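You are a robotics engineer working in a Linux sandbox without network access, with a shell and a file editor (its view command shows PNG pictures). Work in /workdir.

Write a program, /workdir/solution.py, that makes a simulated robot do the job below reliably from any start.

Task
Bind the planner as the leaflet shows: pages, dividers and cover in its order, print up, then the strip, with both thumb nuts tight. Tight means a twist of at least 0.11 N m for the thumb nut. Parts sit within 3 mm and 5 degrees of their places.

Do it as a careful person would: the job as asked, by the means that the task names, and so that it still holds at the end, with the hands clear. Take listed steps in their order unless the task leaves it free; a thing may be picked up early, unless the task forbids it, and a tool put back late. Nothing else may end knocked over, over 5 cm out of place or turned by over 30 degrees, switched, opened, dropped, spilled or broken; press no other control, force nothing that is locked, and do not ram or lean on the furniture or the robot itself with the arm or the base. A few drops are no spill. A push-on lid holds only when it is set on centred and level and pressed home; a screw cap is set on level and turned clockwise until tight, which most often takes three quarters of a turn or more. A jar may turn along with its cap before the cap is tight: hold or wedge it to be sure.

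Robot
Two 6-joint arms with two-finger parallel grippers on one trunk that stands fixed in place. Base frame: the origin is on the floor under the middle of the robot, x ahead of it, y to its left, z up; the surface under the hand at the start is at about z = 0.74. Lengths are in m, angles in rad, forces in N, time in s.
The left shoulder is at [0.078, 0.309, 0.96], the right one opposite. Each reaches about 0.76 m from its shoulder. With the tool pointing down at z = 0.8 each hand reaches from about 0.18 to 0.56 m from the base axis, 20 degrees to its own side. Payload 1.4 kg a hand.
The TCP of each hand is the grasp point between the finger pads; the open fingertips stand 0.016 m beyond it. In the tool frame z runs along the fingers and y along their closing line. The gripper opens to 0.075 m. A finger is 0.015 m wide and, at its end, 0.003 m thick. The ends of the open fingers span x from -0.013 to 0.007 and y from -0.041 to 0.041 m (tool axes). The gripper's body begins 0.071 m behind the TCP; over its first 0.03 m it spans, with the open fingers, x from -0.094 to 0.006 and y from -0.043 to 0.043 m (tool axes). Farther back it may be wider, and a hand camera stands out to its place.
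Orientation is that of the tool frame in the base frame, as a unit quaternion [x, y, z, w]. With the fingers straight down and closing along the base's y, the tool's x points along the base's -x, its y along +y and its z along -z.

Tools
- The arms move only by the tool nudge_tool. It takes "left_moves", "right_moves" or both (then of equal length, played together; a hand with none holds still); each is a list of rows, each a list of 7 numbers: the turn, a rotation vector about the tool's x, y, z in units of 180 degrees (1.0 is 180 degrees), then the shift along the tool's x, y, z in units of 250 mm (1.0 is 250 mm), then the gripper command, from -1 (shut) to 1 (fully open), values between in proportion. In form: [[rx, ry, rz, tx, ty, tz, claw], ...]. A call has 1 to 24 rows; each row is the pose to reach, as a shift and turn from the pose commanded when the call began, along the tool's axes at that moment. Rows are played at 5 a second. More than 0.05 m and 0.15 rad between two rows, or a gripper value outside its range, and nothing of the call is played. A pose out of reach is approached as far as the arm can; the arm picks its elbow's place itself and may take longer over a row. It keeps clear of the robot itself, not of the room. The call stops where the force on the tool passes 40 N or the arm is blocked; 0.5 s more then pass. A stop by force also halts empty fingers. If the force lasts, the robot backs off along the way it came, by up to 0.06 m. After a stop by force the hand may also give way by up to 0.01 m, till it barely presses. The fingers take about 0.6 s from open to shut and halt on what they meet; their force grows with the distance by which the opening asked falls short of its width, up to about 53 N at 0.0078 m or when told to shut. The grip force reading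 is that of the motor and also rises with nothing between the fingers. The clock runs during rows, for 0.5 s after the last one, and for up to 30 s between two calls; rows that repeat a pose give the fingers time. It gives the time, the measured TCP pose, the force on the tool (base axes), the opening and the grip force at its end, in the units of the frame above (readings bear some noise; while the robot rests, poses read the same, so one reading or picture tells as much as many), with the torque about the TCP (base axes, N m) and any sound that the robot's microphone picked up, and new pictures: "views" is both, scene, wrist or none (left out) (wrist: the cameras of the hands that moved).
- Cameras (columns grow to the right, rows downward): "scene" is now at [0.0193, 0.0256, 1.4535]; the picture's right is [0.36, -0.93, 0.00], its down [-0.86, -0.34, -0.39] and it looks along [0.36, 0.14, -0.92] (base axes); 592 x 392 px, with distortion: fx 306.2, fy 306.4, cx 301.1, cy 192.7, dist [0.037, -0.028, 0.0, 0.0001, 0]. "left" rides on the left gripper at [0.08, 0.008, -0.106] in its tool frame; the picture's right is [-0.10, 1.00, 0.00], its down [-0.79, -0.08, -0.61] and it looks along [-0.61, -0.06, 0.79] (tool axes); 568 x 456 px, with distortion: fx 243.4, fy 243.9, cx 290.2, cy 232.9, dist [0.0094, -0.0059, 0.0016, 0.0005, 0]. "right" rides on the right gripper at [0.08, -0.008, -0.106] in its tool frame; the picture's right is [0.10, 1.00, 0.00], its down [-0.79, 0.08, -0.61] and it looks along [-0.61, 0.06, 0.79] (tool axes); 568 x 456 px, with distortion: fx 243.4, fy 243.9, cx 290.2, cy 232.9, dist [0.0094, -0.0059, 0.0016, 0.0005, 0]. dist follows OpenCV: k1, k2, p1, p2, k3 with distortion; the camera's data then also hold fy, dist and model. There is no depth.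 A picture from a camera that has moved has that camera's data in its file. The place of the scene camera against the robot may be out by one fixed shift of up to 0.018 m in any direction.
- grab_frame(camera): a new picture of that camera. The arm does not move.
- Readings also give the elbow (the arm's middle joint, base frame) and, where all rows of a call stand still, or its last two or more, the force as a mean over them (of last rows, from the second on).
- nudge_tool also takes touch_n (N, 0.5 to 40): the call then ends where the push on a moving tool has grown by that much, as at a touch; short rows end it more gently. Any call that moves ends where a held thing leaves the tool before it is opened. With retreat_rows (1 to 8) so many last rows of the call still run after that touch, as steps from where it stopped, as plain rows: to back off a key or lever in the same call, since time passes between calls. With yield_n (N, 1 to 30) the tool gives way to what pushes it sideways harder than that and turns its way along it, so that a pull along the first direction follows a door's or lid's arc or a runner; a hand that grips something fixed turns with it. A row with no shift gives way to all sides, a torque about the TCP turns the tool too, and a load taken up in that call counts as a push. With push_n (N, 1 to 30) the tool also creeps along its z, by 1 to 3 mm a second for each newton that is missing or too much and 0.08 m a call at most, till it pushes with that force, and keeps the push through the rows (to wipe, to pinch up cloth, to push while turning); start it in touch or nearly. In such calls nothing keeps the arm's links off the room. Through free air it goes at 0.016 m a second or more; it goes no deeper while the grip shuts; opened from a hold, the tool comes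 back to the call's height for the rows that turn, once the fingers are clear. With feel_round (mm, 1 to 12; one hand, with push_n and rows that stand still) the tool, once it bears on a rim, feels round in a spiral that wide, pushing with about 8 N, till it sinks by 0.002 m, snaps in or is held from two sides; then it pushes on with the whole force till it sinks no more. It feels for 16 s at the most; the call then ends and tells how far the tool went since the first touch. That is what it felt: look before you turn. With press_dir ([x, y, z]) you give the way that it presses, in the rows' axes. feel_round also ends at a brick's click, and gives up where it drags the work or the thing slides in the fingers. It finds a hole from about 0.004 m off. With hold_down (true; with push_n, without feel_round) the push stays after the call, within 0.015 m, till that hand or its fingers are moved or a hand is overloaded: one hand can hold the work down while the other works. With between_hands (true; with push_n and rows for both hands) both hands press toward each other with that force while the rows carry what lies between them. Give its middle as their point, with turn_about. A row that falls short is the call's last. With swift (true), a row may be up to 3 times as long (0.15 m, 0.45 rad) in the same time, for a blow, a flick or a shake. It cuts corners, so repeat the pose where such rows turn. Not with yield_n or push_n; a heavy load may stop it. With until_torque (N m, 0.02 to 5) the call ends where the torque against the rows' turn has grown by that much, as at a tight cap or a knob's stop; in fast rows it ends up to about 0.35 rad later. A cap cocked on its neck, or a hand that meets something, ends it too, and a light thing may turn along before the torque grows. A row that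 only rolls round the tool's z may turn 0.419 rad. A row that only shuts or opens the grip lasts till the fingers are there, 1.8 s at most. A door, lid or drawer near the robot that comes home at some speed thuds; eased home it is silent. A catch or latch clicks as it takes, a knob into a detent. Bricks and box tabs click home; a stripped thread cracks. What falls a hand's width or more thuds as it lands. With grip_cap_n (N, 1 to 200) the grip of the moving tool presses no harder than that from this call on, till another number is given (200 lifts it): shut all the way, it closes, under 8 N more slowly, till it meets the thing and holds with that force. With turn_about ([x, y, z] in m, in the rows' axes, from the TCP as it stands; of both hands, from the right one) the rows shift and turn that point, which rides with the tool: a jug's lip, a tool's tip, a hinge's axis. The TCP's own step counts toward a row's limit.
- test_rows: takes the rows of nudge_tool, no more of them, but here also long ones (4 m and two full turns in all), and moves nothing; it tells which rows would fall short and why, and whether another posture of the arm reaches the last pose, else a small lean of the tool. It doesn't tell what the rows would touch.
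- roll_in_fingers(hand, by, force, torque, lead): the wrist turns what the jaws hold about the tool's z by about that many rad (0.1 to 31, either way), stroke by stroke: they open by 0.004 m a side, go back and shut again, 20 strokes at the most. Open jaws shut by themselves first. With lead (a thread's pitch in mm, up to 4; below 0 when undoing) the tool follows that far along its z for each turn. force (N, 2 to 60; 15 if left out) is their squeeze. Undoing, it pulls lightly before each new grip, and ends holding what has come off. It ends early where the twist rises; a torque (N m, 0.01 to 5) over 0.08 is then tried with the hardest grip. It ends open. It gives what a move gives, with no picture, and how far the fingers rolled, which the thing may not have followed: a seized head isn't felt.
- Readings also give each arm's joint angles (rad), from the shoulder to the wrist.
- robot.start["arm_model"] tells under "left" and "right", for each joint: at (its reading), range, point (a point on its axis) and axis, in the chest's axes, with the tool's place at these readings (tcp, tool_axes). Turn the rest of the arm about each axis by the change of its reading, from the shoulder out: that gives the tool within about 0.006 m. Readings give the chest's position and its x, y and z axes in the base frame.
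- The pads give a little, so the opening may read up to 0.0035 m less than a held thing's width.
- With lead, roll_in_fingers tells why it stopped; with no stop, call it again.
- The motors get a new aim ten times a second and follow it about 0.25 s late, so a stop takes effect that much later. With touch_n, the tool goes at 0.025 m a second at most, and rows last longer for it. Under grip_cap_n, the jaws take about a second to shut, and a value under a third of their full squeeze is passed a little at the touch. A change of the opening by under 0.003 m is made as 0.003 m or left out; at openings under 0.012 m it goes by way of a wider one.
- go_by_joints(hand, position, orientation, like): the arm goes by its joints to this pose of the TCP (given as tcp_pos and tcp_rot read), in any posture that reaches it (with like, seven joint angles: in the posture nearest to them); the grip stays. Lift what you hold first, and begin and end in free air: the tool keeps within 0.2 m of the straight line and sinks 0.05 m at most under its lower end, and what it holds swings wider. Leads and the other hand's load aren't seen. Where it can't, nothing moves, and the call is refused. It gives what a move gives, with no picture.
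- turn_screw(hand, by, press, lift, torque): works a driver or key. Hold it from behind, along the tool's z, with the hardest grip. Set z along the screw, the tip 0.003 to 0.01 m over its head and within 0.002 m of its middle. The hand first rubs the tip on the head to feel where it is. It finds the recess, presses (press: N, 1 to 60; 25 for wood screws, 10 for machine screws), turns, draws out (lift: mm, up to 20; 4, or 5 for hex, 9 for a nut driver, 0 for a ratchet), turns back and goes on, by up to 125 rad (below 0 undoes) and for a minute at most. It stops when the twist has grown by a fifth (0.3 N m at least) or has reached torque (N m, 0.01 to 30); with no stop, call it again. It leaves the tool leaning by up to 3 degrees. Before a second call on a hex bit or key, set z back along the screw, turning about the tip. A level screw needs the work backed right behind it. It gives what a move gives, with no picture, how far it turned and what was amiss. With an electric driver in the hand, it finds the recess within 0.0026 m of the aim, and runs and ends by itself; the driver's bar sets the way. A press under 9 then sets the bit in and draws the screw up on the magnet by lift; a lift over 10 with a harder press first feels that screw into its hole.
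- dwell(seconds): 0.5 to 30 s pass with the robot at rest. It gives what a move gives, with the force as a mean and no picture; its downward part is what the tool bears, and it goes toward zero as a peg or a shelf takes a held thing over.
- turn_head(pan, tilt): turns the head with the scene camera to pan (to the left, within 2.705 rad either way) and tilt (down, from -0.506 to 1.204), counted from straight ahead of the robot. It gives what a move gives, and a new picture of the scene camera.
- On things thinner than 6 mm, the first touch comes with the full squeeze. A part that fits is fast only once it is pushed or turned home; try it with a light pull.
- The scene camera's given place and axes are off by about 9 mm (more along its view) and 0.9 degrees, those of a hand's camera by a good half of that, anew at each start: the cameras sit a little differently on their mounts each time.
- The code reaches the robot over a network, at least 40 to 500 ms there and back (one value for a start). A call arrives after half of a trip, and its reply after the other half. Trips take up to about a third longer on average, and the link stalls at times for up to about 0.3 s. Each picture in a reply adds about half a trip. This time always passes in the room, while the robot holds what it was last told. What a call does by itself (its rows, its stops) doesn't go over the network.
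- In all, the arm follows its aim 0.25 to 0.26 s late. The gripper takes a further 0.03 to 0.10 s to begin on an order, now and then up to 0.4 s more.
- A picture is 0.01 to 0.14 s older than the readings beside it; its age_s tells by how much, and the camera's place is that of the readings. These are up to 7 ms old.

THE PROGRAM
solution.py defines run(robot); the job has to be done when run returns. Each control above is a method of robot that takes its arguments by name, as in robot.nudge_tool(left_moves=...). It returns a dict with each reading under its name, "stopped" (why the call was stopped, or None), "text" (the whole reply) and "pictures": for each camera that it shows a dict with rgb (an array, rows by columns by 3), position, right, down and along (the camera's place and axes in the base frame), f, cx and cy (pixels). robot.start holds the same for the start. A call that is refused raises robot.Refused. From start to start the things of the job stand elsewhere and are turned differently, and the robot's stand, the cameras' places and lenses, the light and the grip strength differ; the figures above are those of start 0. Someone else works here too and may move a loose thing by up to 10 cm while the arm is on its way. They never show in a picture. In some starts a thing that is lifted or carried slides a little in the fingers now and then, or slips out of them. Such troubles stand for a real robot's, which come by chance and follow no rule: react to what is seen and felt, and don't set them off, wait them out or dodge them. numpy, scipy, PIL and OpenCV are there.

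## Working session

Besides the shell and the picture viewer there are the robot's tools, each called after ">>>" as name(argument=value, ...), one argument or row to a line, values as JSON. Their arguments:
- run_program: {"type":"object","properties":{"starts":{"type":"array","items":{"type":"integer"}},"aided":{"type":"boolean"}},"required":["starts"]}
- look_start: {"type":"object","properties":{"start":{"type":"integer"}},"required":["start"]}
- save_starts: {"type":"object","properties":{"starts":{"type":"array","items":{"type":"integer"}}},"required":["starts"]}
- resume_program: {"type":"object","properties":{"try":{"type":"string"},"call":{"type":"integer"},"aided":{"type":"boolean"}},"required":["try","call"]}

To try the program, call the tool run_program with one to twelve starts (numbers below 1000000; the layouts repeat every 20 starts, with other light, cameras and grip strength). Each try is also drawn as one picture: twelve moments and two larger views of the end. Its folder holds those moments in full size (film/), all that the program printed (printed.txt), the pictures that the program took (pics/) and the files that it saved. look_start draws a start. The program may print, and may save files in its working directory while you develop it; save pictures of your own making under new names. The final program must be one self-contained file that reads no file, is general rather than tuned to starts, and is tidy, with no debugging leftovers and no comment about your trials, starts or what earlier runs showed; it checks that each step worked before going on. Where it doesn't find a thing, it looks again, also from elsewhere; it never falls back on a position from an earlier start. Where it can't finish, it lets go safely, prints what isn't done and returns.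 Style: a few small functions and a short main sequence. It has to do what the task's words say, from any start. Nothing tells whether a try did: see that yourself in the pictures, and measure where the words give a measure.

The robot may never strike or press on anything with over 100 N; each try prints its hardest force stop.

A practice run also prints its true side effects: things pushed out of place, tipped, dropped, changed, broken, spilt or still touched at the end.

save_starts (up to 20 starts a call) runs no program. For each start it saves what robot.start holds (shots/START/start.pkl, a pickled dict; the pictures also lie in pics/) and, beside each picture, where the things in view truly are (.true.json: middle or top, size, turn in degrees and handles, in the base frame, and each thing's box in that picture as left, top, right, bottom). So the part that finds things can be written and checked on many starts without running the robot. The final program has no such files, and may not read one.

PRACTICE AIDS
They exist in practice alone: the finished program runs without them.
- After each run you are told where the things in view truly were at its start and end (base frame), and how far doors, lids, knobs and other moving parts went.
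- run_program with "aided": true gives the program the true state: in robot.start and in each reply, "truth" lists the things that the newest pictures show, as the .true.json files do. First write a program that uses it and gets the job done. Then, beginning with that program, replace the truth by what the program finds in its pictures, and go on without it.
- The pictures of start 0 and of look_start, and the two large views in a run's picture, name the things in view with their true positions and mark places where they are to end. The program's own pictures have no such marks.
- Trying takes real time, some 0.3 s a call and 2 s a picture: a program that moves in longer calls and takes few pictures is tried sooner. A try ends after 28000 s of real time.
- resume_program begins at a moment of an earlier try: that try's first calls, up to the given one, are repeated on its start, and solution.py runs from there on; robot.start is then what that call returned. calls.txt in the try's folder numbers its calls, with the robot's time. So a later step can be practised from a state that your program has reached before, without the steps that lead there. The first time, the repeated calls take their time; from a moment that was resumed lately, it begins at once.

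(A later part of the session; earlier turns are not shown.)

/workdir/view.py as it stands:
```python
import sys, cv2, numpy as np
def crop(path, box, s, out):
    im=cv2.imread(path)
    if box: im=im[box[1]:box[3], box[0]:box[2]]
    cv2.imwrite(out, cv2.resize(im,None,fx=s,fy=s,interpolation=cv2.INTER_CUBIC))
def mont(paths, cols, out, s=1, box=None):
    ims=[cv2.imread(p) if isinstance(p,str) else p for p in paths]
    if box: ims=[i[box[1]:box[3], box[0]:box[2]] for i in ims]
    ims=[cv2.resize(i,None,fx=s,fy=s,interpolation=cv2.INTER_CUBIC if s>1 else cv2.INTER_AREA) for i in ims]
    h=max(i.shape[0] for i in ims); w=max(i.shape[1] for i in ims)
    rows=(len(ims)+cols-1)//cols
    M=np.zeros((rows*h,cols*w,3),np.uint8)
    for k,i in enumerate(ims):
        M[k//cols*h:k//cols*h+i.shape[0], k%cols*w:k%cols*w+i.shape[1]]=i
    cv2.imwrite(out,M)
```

View /workdir/v/a.png

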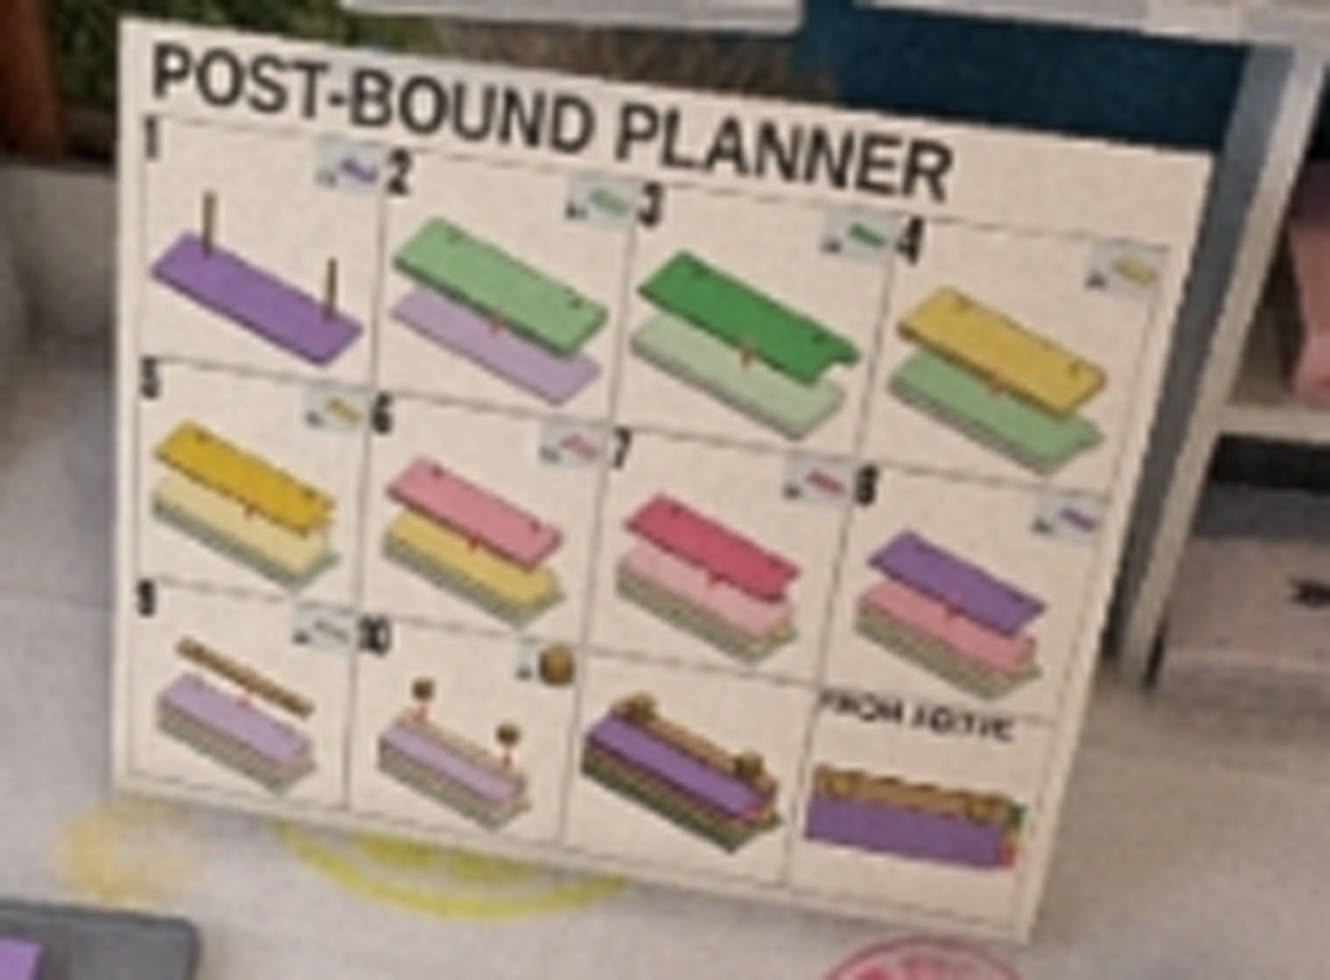

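View /workdir/v/b.png

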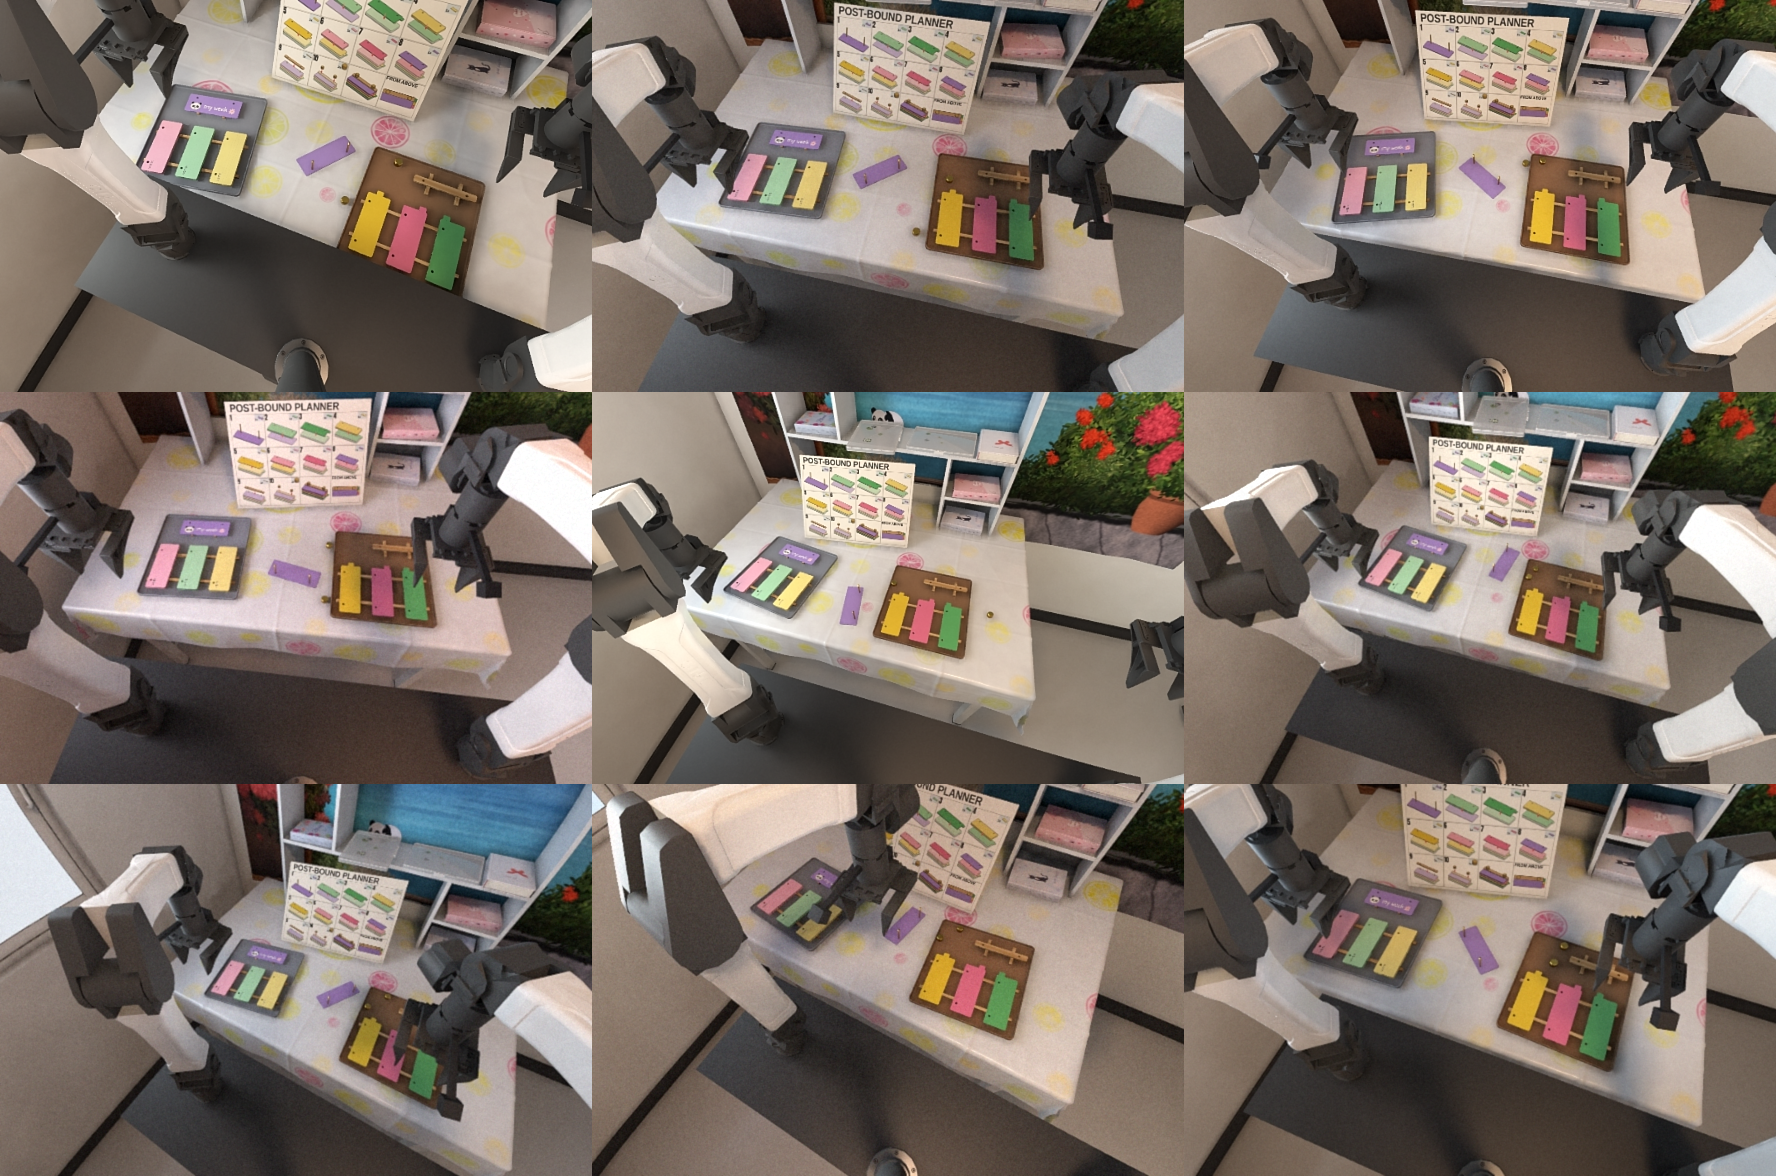

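View /workdir/v/c.png

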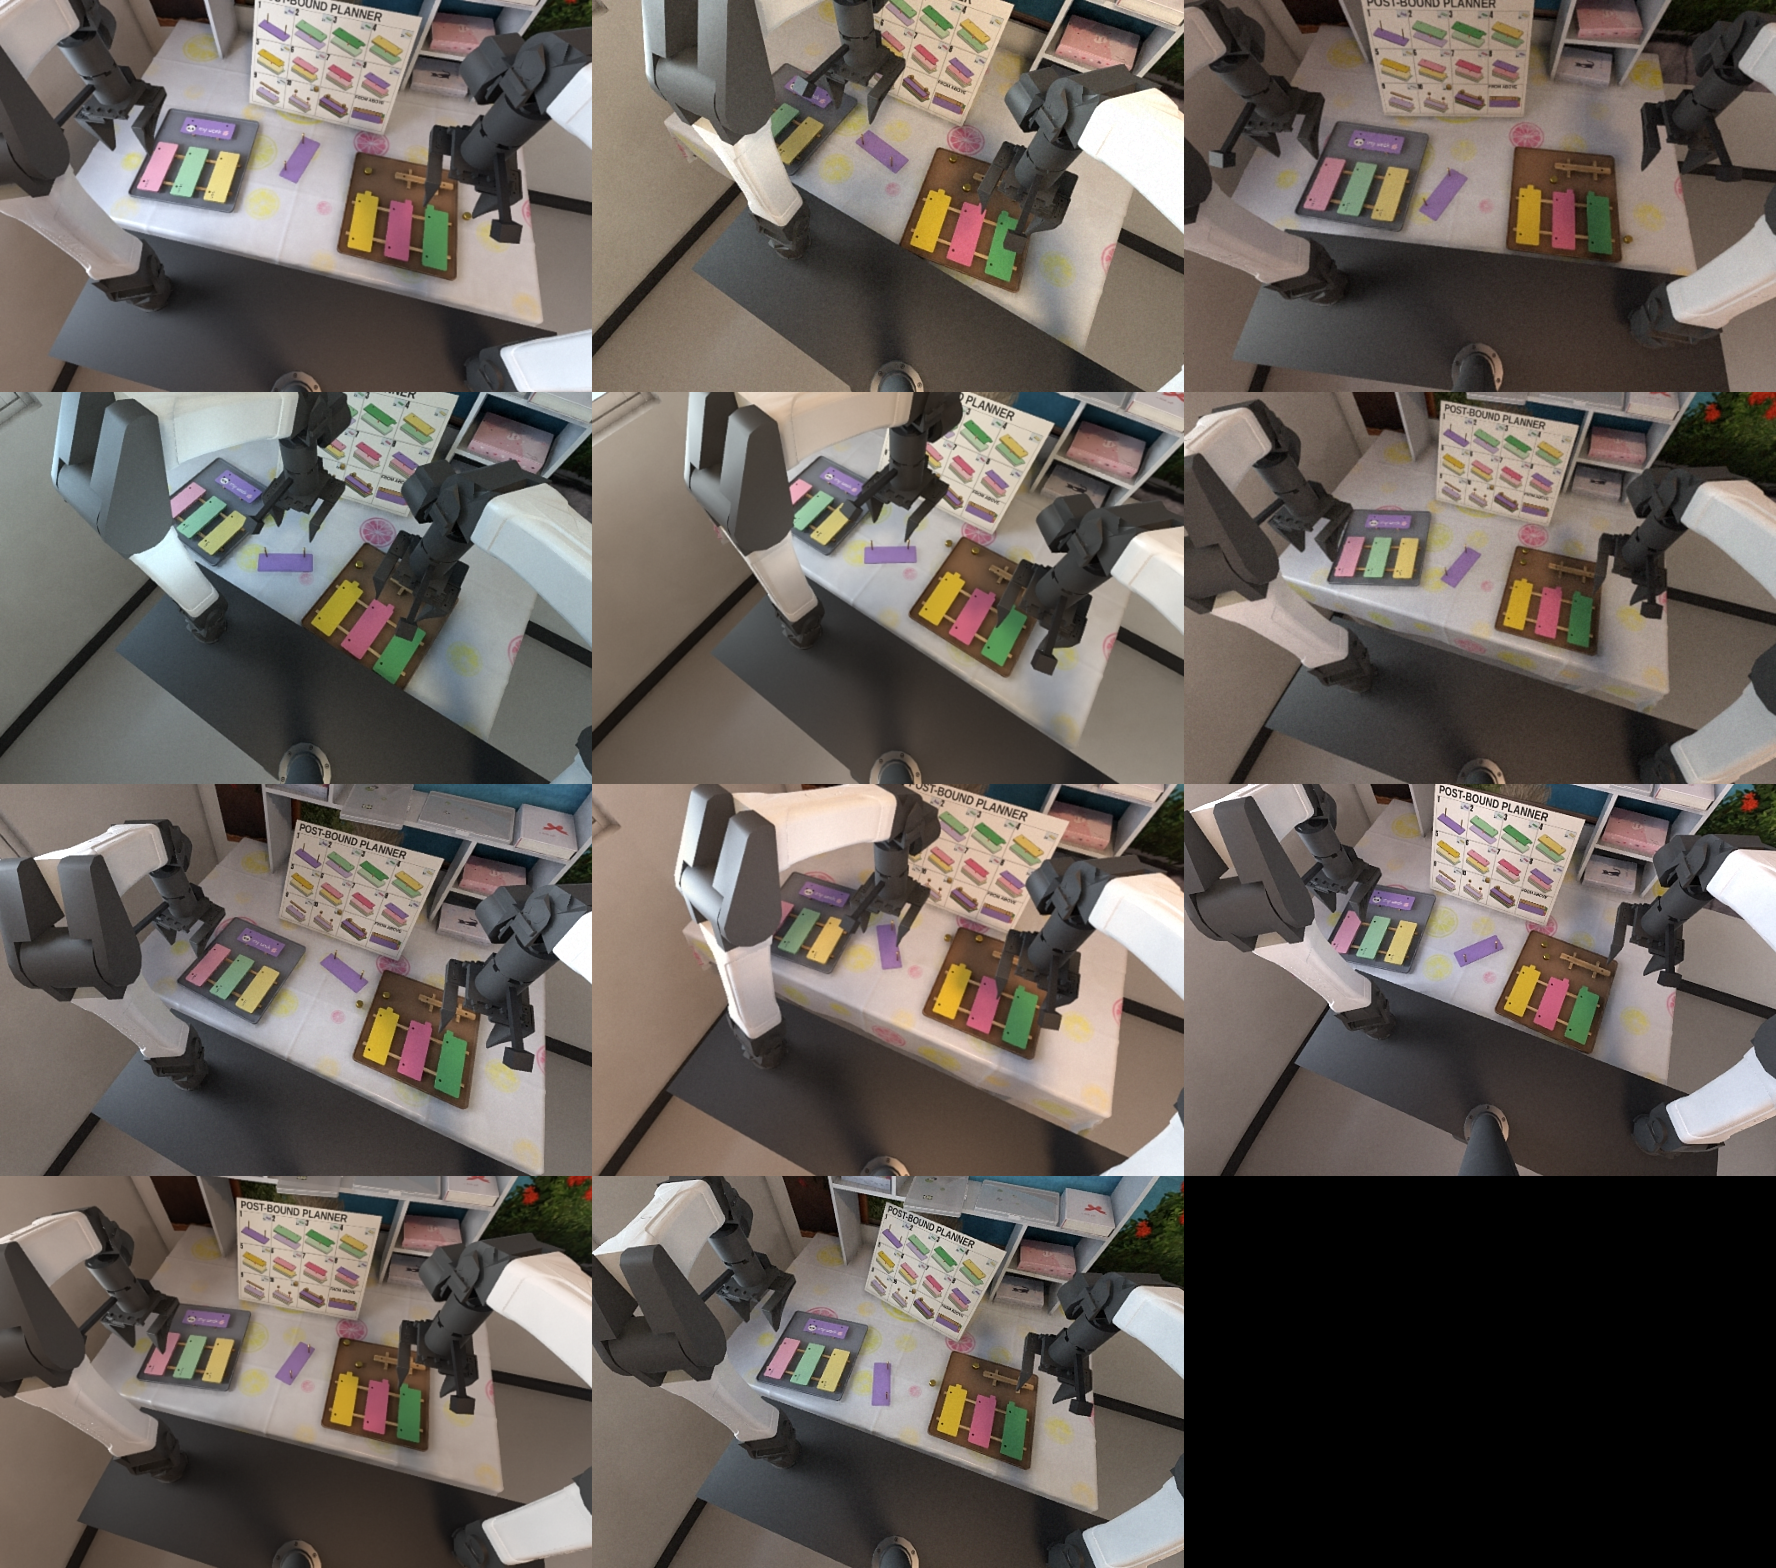

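```bash
cd /workdir; cat > solution.py <<'EOF'
import os, time, pickle
import numpy as np
from scipy.spatial.transform import Rotation as Rot

def pose(r, h):
    return np.array(r[h+'_tcp_pos']), Rot.from_quat(r[h+'_tcp_rot']).as_matrix()

def down(yaw):
    return Rot.from_euler('z', yaw).as_matrix() @ np.diag([-1., 1, -1])

class A:
    def __init__(s, robot, h):
        s.robot, s.h, s.r = robot, h, robot.start
        s.p, s.R = pose(s.r, h)
        s.g = 1
    def go(s, p, R, views='none', hold=0, step=0.03, **kw):
        d = s.R.T @ (np.array(p) - s.p); w = Rot.from_matrix(s.R.T @ R).as_rotvec()
        n = int(max(1, np.ceil(np.linalg.norm(d)/step), np.ceil(np.linalg.norm(w)/0.12)))
        rows = [list(w*k/n/np.pi) + list(d*k/n/0.25) + [s.g] for k in range(1, n+1)]
        rows += [rows[-1]]*hold
        s.r = s.robot.nudge_tool(**{s.h+'_moves': rows}, views=views, **kw)
        s.p, s.R = np.array(p, float), R
        pm, Rm = pose(s.r, s.h)
        print('t', s.r['t'], 'cmd', np.round(s.p*1000, 1), 'err', np.round((pm-s.p)*1000, 1), np.round(np.degrees(Rot.from_matrix(Rm@R.T).as_rotvec()), 1), 'F', s.r[s.h+'_wrist_force'], s.r[s.h+'_joint angles'], s.r['stopped'])
        return s.r

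def run(robot):
    print(os.getcwd(), os.listdir('.'))
    print(robot.start.keys())
    print([m for m in dir(robot) if not m.startswith('_')])
    tr = {t['name']: t for t in robot.start['truth']}
    b = tr['planner back cover']
    L = A(robot, 'left')
    c = np.array(b['centre'])
    yaw = np.radians(b['yaw']-180)
    r = L.go([c[0], c[1], 0.90], down(yaw), 'wrist')
    print(r['text']); print(r.keys()); print(r['truth'])
    L.go([c[0], c[1], 0.85], down(yaw), 'wrist')
    L.go([c[0], c[1], 0.815], down(yaw), 'wrist')
    p0 = L.p.copy()
    for ax in range(3):
        for k in [1, 2, 3, 4, 5, 6, 5, 4, 3, 2, 1, 0]:
            L.go(p0 + np.eye(3)[ax]*k*0.001, down(yaw))
    r = robot.dwell(seconds=3); print(r['text'])
    L.go([c[0], c[1], 0.90], down(yaw))
    g = np.array(tr['green page block']['centre'])
    L.go([g[0], g[1], 0.86], down(np.radians(11)), 'wrist')
    L.go([g[0], g[1], 0.80], down(np.radians(11)), 'wrist')
    Rr = A(robot, 'right')
    Rr.go([0.45, -0.07, 0.85], down(0), 'wrist')
    Rr.go([0.47, -0.062, 0.80], down(0), 'wrist')
    Rr.go([0.44, -0.18, 0.80], down(0), 'wrist')
    Rr.go([0.28, -0.13, 0.81], down(0), 'wrist')
EOF
```

```text
(no output)
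```

>>> run_program(
  starts=[0],
  aided=true,
)

```text
start 0: the program ran to its end; ended at 51 s after 47 calls; force stops 0; side effects: none; picture: runs/003_start0/film.png
truly, at the start (base frame, m): planner back cover middle [0.412, 0.116, 0.764], turned 141.0 degrees; green page block middle [0.288, 0.427, 0.756], turned 11.0 degrees; green divider middle [0.276, -0.219, 0.753], turned -1.0 degrees; yellow page block middle [0.304, 0.341, 0.756], turned 11.0 degrees; yellow divider middle [0.279, -0.043, 0.753], turned -1.0 degrees; pink page block middle [0.272, 0.514, 0.756], turned 11.0 degrees; pink divider middle [0.277, -0.131, 0.753], turned -1.0 degrees; planner front cover middle [0.435, 0.455, 0.753], turned -79.0 degrees; binding strip middle [0.424, -0.183, 0.754], turned -91.0 degrees; thumb nut middle [0.454, -0.062, 0.751], turned 86.0 degrees; thumb nut middle [0.308, 0.03, 0.747], turned -9.0 degrees; brown divider tray middle [0.33, -0.132, 0.746], turned -91.0 degrees; grey page tray middle [0.342, 0.438, 0.746], turned -79.0 degrees
truly, at the end (base frame, m): planner back cover middle [0.412, 0.116, 0.764], turned 141.0 degrees; green page block middle [0.288, 0.427, 0.756], turned 11.0 degrees; green divider middle [0.276, -0.219, 0.753], turned -1.0 degrees; yellow page block middle [0.304, 0.341, 0.756], turned 11.0 degrees; yellow divider middle [0.279, -0.043, 0.753], turned -1.0 degrees; pink page block middle [0.272, 0.514, 0.756], turned 11.0 degrees; pink divider middle [0.277, -0.131, 0.753], turned -1.0 degrees; planner front cover middle [0.435, 0.455, 0.753], turned -79.0 degrees; binding strip middle [0.424, -0.183, 0.754], turned -91.0 degrees; thumb nut middle [0.454, -0.062, 0.751], turned 86.0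 degrees; thumb nut middle [0.308, 0.03, 0.747], turned -9.0 degrees; brown divider tray middle [0.33, -0.132, 0.746], turned -91.0 degrees; grey page tray middle [0.342, 0.438, 0.746], turned -79.0 degrees
truly, parts that move: lilac notebook cover turns from 0 (shut) to 185 (open) degrees: -0 at the start, -0 to -0 on the way, -0 at the end
 0.967, 1.564, -0.18] None
t 31.5 cmd [412. 116. 819.] err [-2.   0.9 -1.9] [-0.2  0.5  0.1] F [-1.0, 0.2, -0.1] [0.499, 0.775, 0.0, 1.407, 0.967, 1.564, -0.18] None
t 32.3 cmd [412. 116. 818.] err [-2.2  0.3 -0.9] [-0.2  0.5 -0. ] F [-1.9, -0.1, -0.3] [0.501, 0.775, 0.0, 1.407, 0.967, 1.564, -0.18] None
t 33.1 cmd [412. 116. 817.] err [-2.2  0.1  0.1] [-0.2  0.5 -0. ] F [-2.0, -0.4, -0.7] [0.501, 0.775, 0.0, 1.407, 0.967, 1.564, -0.18] None
t 33.9 cmd [412. 116. 816.] err [-2.1  0.3  1.1] [-0.2  0.4 -0. ] F [0.2, 0.2, 0.6] [0.501, 0.775, 0.0, 1.407, 0.965, 1.564, -0.18] None
t 34.8 cmd [412. 116. 815.] err [-2.1  0.3  2.1] [-0.2  0.4 -0. ] F [-0.3, -0.3, 0.1] [0.501, 0.775, 0.0, 1.407, 0.965, 1.564, -0.18] None
t: 38.4
left_tcp_pos: [0.41, 0.1163, 0.817]
left_tcp_rot: [0.334, 0.943, -0.003, -0.003]
left_wrist_force: [0.3, 0.4, 0.4]
left_mean force: [-0.09, 0.1, 0.08]
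left_torque: [-0.01, 0.03, 0.02]
left_opening: 0.075
left_finger_force: 0.1
left_joint angles: [0.501, 0.775, 0.0, 1.407, 0.965, 1.564, -0.18]
left_elbow: [0.2401, 0.2021, 1.149]
right_tcp_pos: [0.3657, -0.2465, 0.9547]
right_tcp_rot: [-0.001, 1.0, 0.007, 0.001]
right_wrist_force: [0.3, 0.7, -0.6]
right_mean force: [-0.04, 0.08, -0.01]
right_torque: [-0.02, 0.01, 0.01]
right_opening: 0.075
right_finger_force: 0.0
right_joint angles: [0.145, 0.312, 0.0, 1.562, 1.262, 1.559, 0.143]
right_elbow: [0.1598, -0.2849, 1.211]
chest position: [-0.0, -0.0, 0.96]
chest axes: [[1.0, 0.0, 0.0], [0.0, 1.0, 0.0], [0.0, 0.0, 1.0]]
head pan, tilt: [0.374, 1.169]
t 39.6 cmd [412. 116. 900.] err [  2.7  -1.6 -12.5] [-0.5 -0.2 -0. ] F [0.4, -0.1, -0.1] [0.499, 0.707, 0.0, 1.232, 1.196, 1.564, -0.182] None
t 42.6 cmd [288. 427. 860.] err [1.7 0.2 2. ] [0.5 0.3 0.6] F [0.8, 0.9, 0.6] [-0.456, 0.23, 0.0, 2.053, 0.859, 1.583, -0.255] None
t 43.7 cmd [288. 427. 800.] err [-4.8 -1.   6.6] [0.1 1.3 0.1] F [-0.8, -0.2, 0.0] [-0.463, 0.347, 0.0, 2.162, 0.651, 1.583, -0.267] None
t 46.0 cmd [450. -70. 850.] err [ 1.7 -0.1  4. ] [ 1.3 -1.   0.9] F [-5.7, -3.1, 0.0] [0.483, 0.953, 0.0, 0.929, 1.236, 1.559, 0.468] None
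t 47.1 cmd [470. -62. 800.] err [-7.  -2.5  3.3] [0.1 1.1 0.3] F [-4.8, -3.1, -0.5] [0.482, 1.133, 0.0, 0.794, 1.23, 1.56, 0.476] None
t 48.7 cmd [ 440. -180.  800.] err [-5.7  4.  -8.1] [-0.3  2.4 -0.9] F [3.0, -0.5, -1.4] [0.284, 0.843, 0.0, 1.4, 0.941, 1.564, 0.298] None
t 50.6 cmd [ 280. -130.  810.] err [-2.6 -2.7 -3. ] [-0.3  1.8  1. ] F [1.4, 1.4, 0.0] [0.565, 0.393, 0.0, 2.094, 0.684, 1.56, 0.545] None
```

```bash
cd /workdir; ls runs/003_start0 runs/003_start0/pics; head -c 900 runs/003_start0/printed.txt; echo; grep -n '^t ' runs/003_start0/printed.txt | cut -c1-130 | head -42; head -5 runs/003_start0/calls.txt | cut -c1-300; python3 -c "
from view import *
import glob
fs=sorted(glob.glob('runs/003_start0/pics/*.png'))
fs=[f for f in fs if '000_' not in f]
print(fs)
mont(fs,3,'v/b.png')
"
```

```text
runs/003_start0:
calls.txt
film
film.png
pics
printed.txt
solution.py

runs/003_start0/pics:
000_left.json
000_left.png
000_right.json
000_right.png
000_scene.json
000_scene.png
001_left.json
001_left.png
002_left.json
002_left.png
003_left.json
003_left.png
049_left.json
049_left.png
050_left.json
050_left.png
051_right.json
051_right.png
053_right.json
053_right.png
054_right.json
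054_right.png
055_right.json
055_right.png
/workdir/runs/003_start0 ['.link', 'solution.py', 'printed.txt', 'pics']
dict_keys(['stopped', 'text', 't', 'left_tcp_pos', 'left_tcp_rot', 'left_wrist_force', 'left_torque', 'left_opening', 'left_finger_force', 'left_joint angles', 'left_elbow', 'right_tcp_pos', 'right_tcp_rot', 'right_wrist_force', 'right_torque', 'right_opening', 'right_finger_force', 'right_joint angles', 'right_elbow', 'chest position', 'chest axes', 'head pan, tilt', 'truth', 'pictures', 'arm_model'])
['Refused', 'start']
t 3.0 cmd [412. 116. 900.] err [-0.3  0.5  2.7] [-1.  -0.7  0.2] F [-3.1, 1.5, -0.6] [0.497, 0.672, 0.0, 1.23, 1.22, 1.562, -0.18] None
t: 3.0
left_tcp_pos: [0.4117, 0.1165, 0.9027]
left_tcp_rot: [0.332, 0.943, -0.006, 0.009]
left_wrist_force: [-3.1, 1.5, -0.6]
left_torque: [0.04, 0.0, 0.02]
left_opening: 0.075
left_finger_force: 0.1
left_joint angles: [0.497, 0.672, 0.0, 1.23, 1.22, 1.562, -0.18]
4:t 3.0 cmd [412. 116. 900.] err [-0.3  0.5  2.7] [-1.  -0.7  0.2] F [-3.1, 1.5, -0.6] [0.497, 0.672, 0.0, 1.23, 1.22, 1.562, -0.1
28:t 4.1 cmd [412. 116. 850.] err [-3.5  1.   9. ] [-0.2  0.5  0.1] F [-0.4, 0.0, -0.3] [0.499, 0.717, 0.0, 1.333, 1.098, 1.562, -
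29:t 5.2 cmd [412. 116. 815.] err [-1.4 -1.1 10.8] [-0.6 -0.   0.1] F [-0.2, -0.6, 0.1] [0.503, 0.757, 0.0, 1.4, 0.979, 1.562, -0.
30:t 6.1 cmd [413. 116. 815.] err [ 1.2 -2.7  9.9] [-1.  -0.7  0.1] F [-1.3, 0.1, 1.0] [0.501, 0.757, 0.0, 1.4, 0.965, 1.562, -0.1
31:t 6.9 cmd [414. 116. 815.] err [ 0.1 -2.1  8.9] [-0.8 -0.6  0.2] F [-1.8, 0.4, 1.0] [0.499, 0.761, 0.0, 1.398, 0.965, 1.562, -0
32:t 7.7 cmd [415. 116. 815.] err [-1.1 -1.7  7.3] [-0.8 -0.5  0.2] F [-2.1, 1.2, 0.5] [0.499, 0.766, 0.0, 1.398, 0.965, 1.562, -0
33:t 8.5 cmd [416. 116. 815.] err [-2.2 -1.   5.8] [-0.7 -0.2  0.4] F [-3.8, 0.4, 0.1] [0.497, 0.77, 0.0, 1.396, 0.965, 1.562, -0.
34:t 9.3 cmd [417. 116. 815.] err [-3.4 -1.   5.3] [-0.7 -0.1  0.2] F [-4.0, 1.6, 1.1] [0.497, 0.771, 0.0, 1.396, 0.967, 1.562, -0
35:t 10.2 cmd [418. 116. 815.] err [-3.1 -1.7  5.2] [-0.7 -0.3  0.4] F [-4.7, 1.6, 0.5] [0.497, 0.775, 0.0, 1.389, 0.967, 1.562, -
36:t 11.0 cmd [417. 116. 815.] err [-2.  -1.8  5.2] [-0.6 -0.4  0.3] F [-3.2, 1.6, 0.3] [0.497, 0.775, 0.0, 1.389, 0.967, 1.562, -
37:t 11.8 cmd [416. 116. 815.] err [-1.1 -1.8  5.2] [-0.6 -0.4  0.2] F [-2.1, 0.9, 0.9] [0.497, 0.775, 0.0, 1.389, 0.965, 1.562, -
38:t 12.6 cmd [415. 116. 815.] err [-0.2 -2.1  5.2] [-0.6 -0.4  0.2] F [-0.5, 1.0, 0.5] [0.499, 0.775, 0.0, 1.389, 0.965, 1.562, -
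39:t 13.4 cmd [414. 116. 815.] err [ 0.8 -2.   5.2] [-0.6 -0.4  0.2] F [0.5, 0.6, 0.4] [0.499, 0.775, 0.0, 1.391, 0.965, 1.562, -0
40:t 14.3 cmd [413. 116. 815.] err [ 1.6 -2.2  5.1] [-0.6 -0.4  0.2] F [0.2, -0.6, 0.8] [0.499, 0.775, 0.0, 1.391, 0.965, 1.562, -
41:t 15.1 cmd [412. 116. 815.] err [ 2.6 -2.3  5.2] [-0.6 -0.4  0.2] F [1.0, -0.4, 0.2] [0.499, 0.775, 0.0, 1.391, 0.965, 1.562, -
42:t 15.9 cmd [412. 117. 815.] err [ 1.6 -2.5  4.4] [-0.7 -0.1  0.2] F [2.2, 0.0, 1.6] [0.499, 0.775, 0.0, 1.396, 0.963, 1.562, -0
43:t 16.7 cmd [412. 118. 815.] err [ 1.2 -2.7  3.7] [-0.6 -0.   0.2] F [1.2, -1.5, 0.2] [0.497, 0.775, 0.0, 1.4, 0.962, 1.562, -0.
44:t 17.6 cmd [412. 119. 815.] err [ 1.1 -3.3  3.4] [-0.5  0.   0.3] F [1.9, -1.6, 0.5] [0.497, 0.775, 0.0, 1.401, 0.962, 1.562, -
45:t 18.4 cmd [412. 120. 815.] err [ 0.5 -3.7  2.6] [-0.5  0.   0.3] F [1.8, -1.1, 0.4] [0.497, 0.775, 0.0, 1.405, 0.96, 1.562, -0
46:t 19.2 cmd [412. 121. 815.] err [ 0.6 -4.6  2.5] [-0.5  0.   0.3] F [1.8, -1.0, 0.0] [0.497, 0.775, 0.0, 1.405, 0.96, 1.562, -0
47:t 20.0 cmd [412. 122. 815.] err [-0.3 -4.8  1.6] [-0.3  0.1  0.2] F [2.1, -1.1, 0.5] [0.496, 0.773, 0.0, 1.408, 0.958, 1.564, -
48:t 20.8 cmd [412. 121. 815.] err [-0.2 -3.8  1.6] [-0.3  0.1  0.2] F [1.9, -0.9, -0.2] [0.496, 0.773, 0.0, 1.408, 0.958, 1.564, 
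49:t 21.6 cmd [412. 120. 815.] err [-0.3 -2.8  1.6] [-0.3  0.1  0.2] F [0.6, -1.0, -0.2] [0.496, 0.775, 0.0, 1.408, 0.958, 1.564, 
50:t 22.5 cmd [412. 119. 815.] err [-0.3 -1.8  1.5] [-0.3  0.1  0.2] F [0.9, 0.1, 1.0] [0.496, 0.775, 0.0, 1.408, 0.958, 1.564, -0
51:t 23.3 cmd [412. 118. 815.] err [-0.5 -1.1  1.5] [-0.3  0.1  0.2] F [0.4, -0.2, 0.2] [0.497, 0.775, 0.0, 1.408, 0.958, 1.562, -
52:t 24.1 cmd [412. 117. 815.] err [-0.6 -0.5  1.7] [-0.4  0.2  0.1] F [-0.5, -0.2, 0.6] [0.497, 0.775, 0.0, 1.408, 0.958, 1.562, 
53:t 24.9 cmd [412. 116. 815.] err [-0.9  0.   1.7] [-0.3  0.1 -0. ] F [-1.3, 0.1, 0.1] [0.499, 0.775, 0.0, 1.408, 0.958, 1.562, -
54:t 25.7 cmd [412. 116. 816.] err [-0.9  0.   0.7] [-0.3  0.1 -0. ] F [-0.2, 0.1, 0.2] [0.499, 0.775, 0.0, 1.408, 0.958, 1.562, -
55:t 26.6 cmd [412. 116. 817.] err [-1.3 -0.3 -0.3] [-0.3  0.1 -0. ] F [-2.0, 1.6, -0.4] [0.501, 0.775, 0.0, 1.408, 0.958, 1.562, 
56:t 27.4 cmd [412. 116. 818.] err [-1.2 -0.2 -1.3] [-0.3  0.1 -0. ] F [-0.9, 0.7, -0.7] [0.499, 0.775, 0.0, 1.408, 0.958, 1.562, 
57:t 28.2 cmd [412. 116. 819.] err [-1.2 -0.1 -2.2] [-0.3  0.1 -0. ] F [-0.4, 0.5, 0.4] [0.499, 0.775, 0.0, 1.408, 0.96, 1.562, -0
58:t 29.0 cmd [412. 116. 820.] err [-1.1  0.3 -3.1] [-0.4  0.3  0.1] F [-0.9, 0.4, 0.3] [0.499, 0.775, 0.0, 1.408, 0.962, 1.564, -
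59:t 29.8 cmd [412. 116. 821.] err [-2.1  0.5 -4. ] [-0.2  0.5 -0. ] F [-2.4, 0.4, 0.2] [0.499, 0.775, 0.0, 1.407, 0.967, 1.564, -
60:t 30.7 cmd [412. 116. 820.] err [-2.3  0.6 -2.9] [-0.2  0.5 -0. ] F [-1.5, 1.5, -1.0] [0.499, 0.775, 0.0, 1.407, 0.967, 1.564, 
61:t 31.5 cmd [412. 116. 819.] err [-2.   0.9 -1.9] [-0.2  0.5  0.1] F [-1.0, 0.2, -0.1] [0.499, 0.775, 0.0, 1.407, 0.967, 1.564, 
62:t 32.3 cmd [412. 116. 818.] err [-2.2  0.3 -0.9] [-0.2  0.5 -0. ] F [-1.9, -0.1, -0.3] [0.501, 0.775, 0.0, 1.407, 0.967, 1.564,
63:t 33.1 cmd [412. 116. 817.] err [-2.2  0.1  0.1] [-0.2  0.5 -0. ] F [-2.0, -0.4, -0.7] [0.501, 0.775, 0.0, 1.407, 0.967, 1.564,
64:t 33.9 cmd [412. 116. 816.] err [-2.1  0.3  1.1] [-0.2  0.4 -0. ] F [0.2, 0.2, 0.6] [0.501, 0.775, 0.0, 1.407, 0.965, 1.564, -0
65:t 34.8 cmd [412. 116. 815.] err [-2.1  0.3  2.1] [-0.2  0.4 -0. ] F [-0.3, -0.3, 0.1] [0.501, 0.775, 0.0, 1.407, 0.965, 1.564, 
88:t 39.6 cmd [412. 116. 900.] err [  2.7  -1.6 -12.5] [-0.5 -0.2 -0. ] F [0.4, -0.1, -0.1] [0.499, 0.707, 0.0, 1.232, 1.196, 1.56
89:t 42.6 cmd [288. 427. 860.] err [1.7 0.2 2. ] [0.5 0.3 0.6] F [0.8, 0.9, 0.6] [-0.456, 0.23, 0.0, 2.053, 0.859, 1.583, -0.255] 
90:t 43.7 cmd [288. 427. 800.] err [-4.8 -1.   6.6] [0.1 1.3 0.1] F [-0.8, -0.2, 0.0] [-0.463, 0.347, 0.0, 2.162, 0.651, 1.583, -0
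1 3.0 s nudge_tool
2 4.1 s nudge_tool
3 5.2 s nudge_tool
4 6.1 s nudge_tool
5 6.9 s nudge_tool
['runs/003_start0/pics/001_left.png', 'runs/003_start0/pics/002_left.png', 'runs/003_start0/pics/003_left.png', 'runs/003_start0/pics/049_left.png', 'runs/003_start0/pics/050_left.png', 'runs/003_start0/pics/051_right.png', 'runs/003_start0/pics/053_right.png', 'runs/003_start0/pics/054_right.png', 'runs/003_start0/pics/055_right.png']
```

View /workdir/v/b.png

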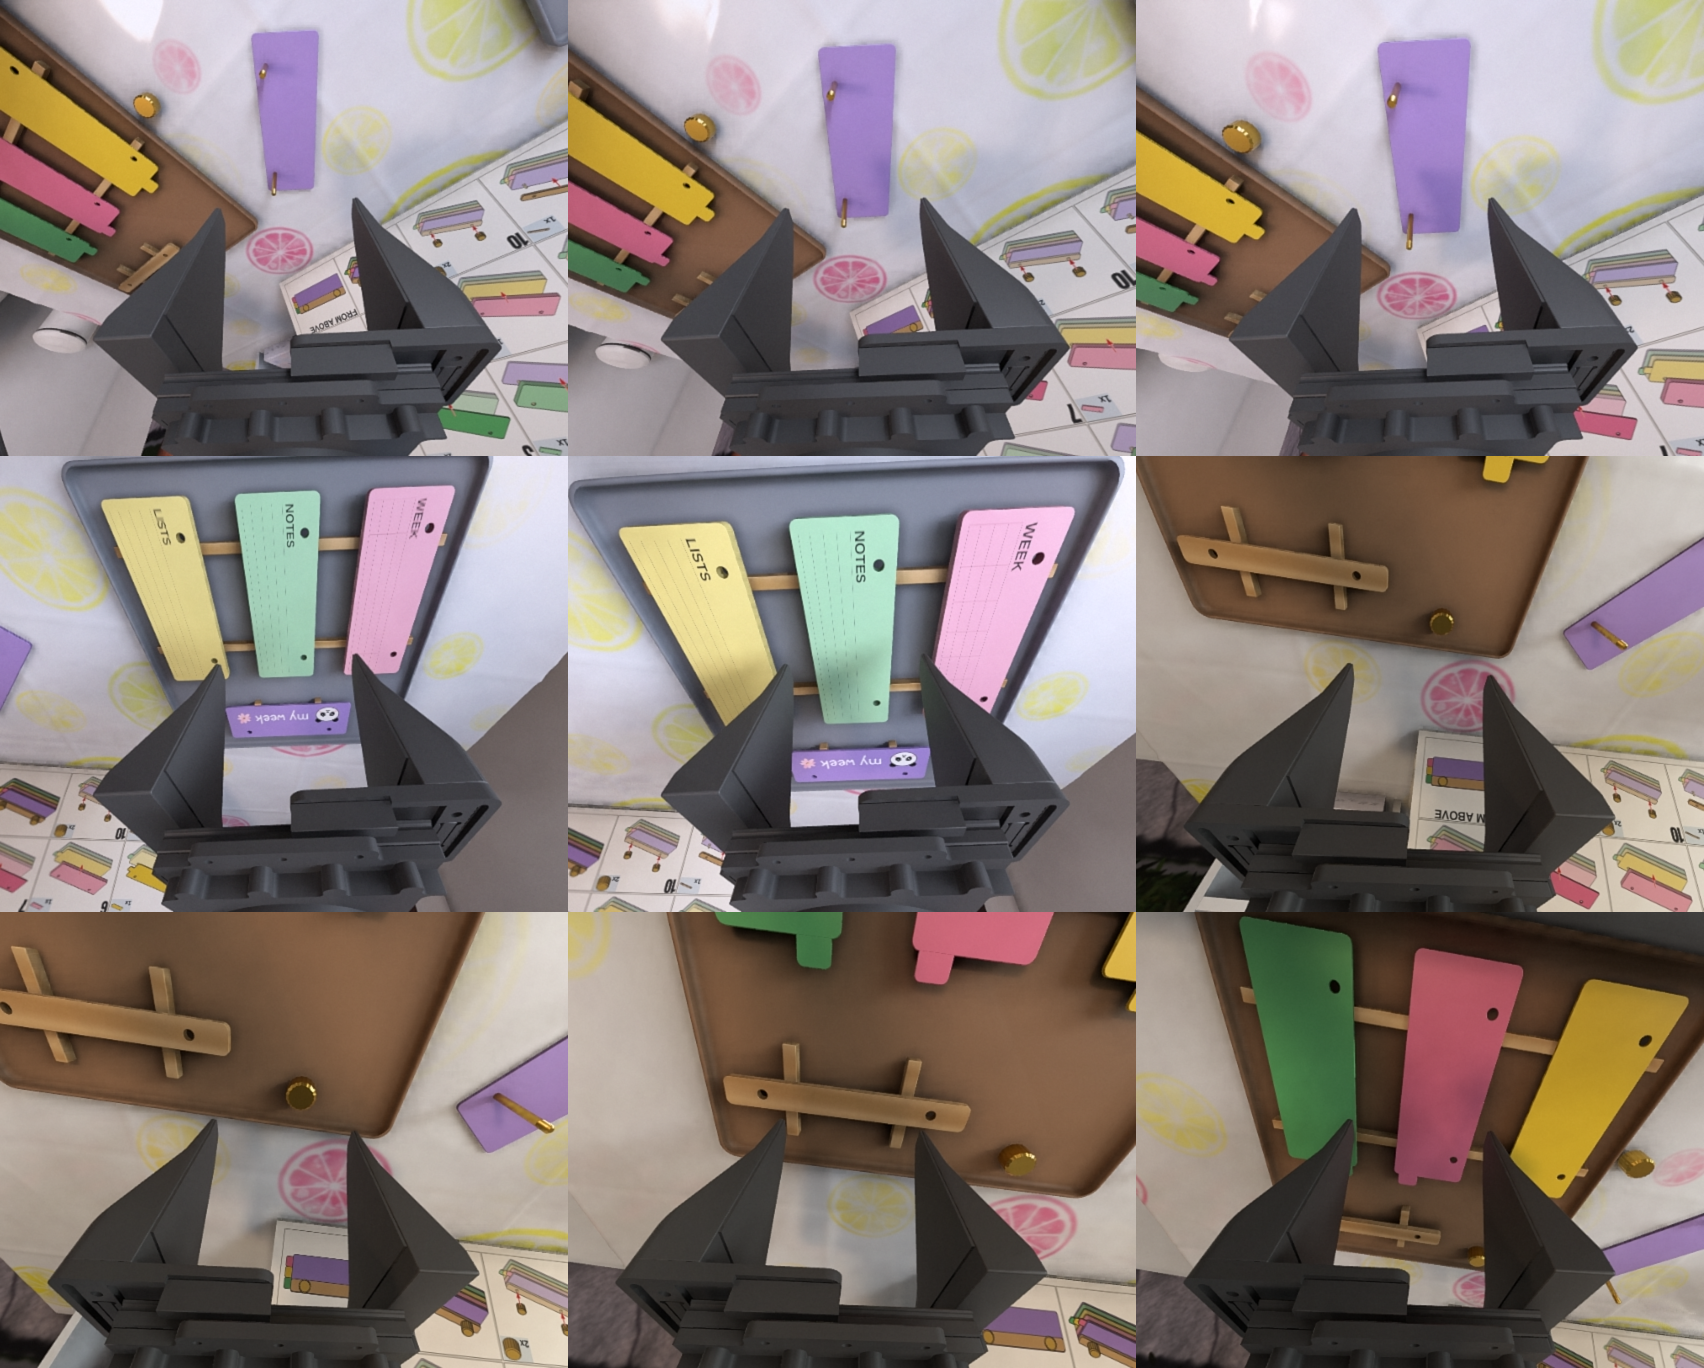

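```bash
cd /workdir; python3 -c "
from view import *
P='runs/003_start0/pics/'
def c(f,b,s): return cv2.resize(cv2.imread(P+f)[b[1]:b[3],b[0]:b[2]],None,fx=s,fy=s,interpolation=cv2.INTER_CUBIC)
mont([c('003_left.png',(230,30,350,260),4),c('050_left.png',(215,50,345,280),4),np.vstack([c('053_right.png',(448,130,568,245),4),c('053_right.png',(270,150,330,208),8)[:460]])],3,'v/a.png')
"; sed -n 27p runs/003_start0/printed.txt | cut -c1-600
```

```text
[{'name': 'planner back cover', 'centre': [0.412, 0.116, 0.764], 'size': [0.15, 0.056, 0.048], 'yaw': 141.0, 'tilt': 0, 'foot_top_z': [0.74, 0.787]}, {'name': 'green page block', 'centre': [0.288, 0.427, 0.756], 'size': [0.15, 0.056, 0.008], 'yaw': 11.0, 'tilt': 0, 'foot_top_z': [0.752, 0.76]}, {'name': 'green divider', 'centre': [0.276, -0.219, 0.753], 'size': [0.162, 0.056, 0.002], 'yaw': -1.0, 'tilt': 0, 'foot_top_z': [0.752, 0.754]}, {'name': 'yellow page block', 'centre': [0.304, 0.341, 0.756], 'size': [0.15, 0.056, 0.008], 'yaw': 11.0, 'tilt': 0, 'foot_top_z': [0.752, 0.76]}, {'name': 'y
```

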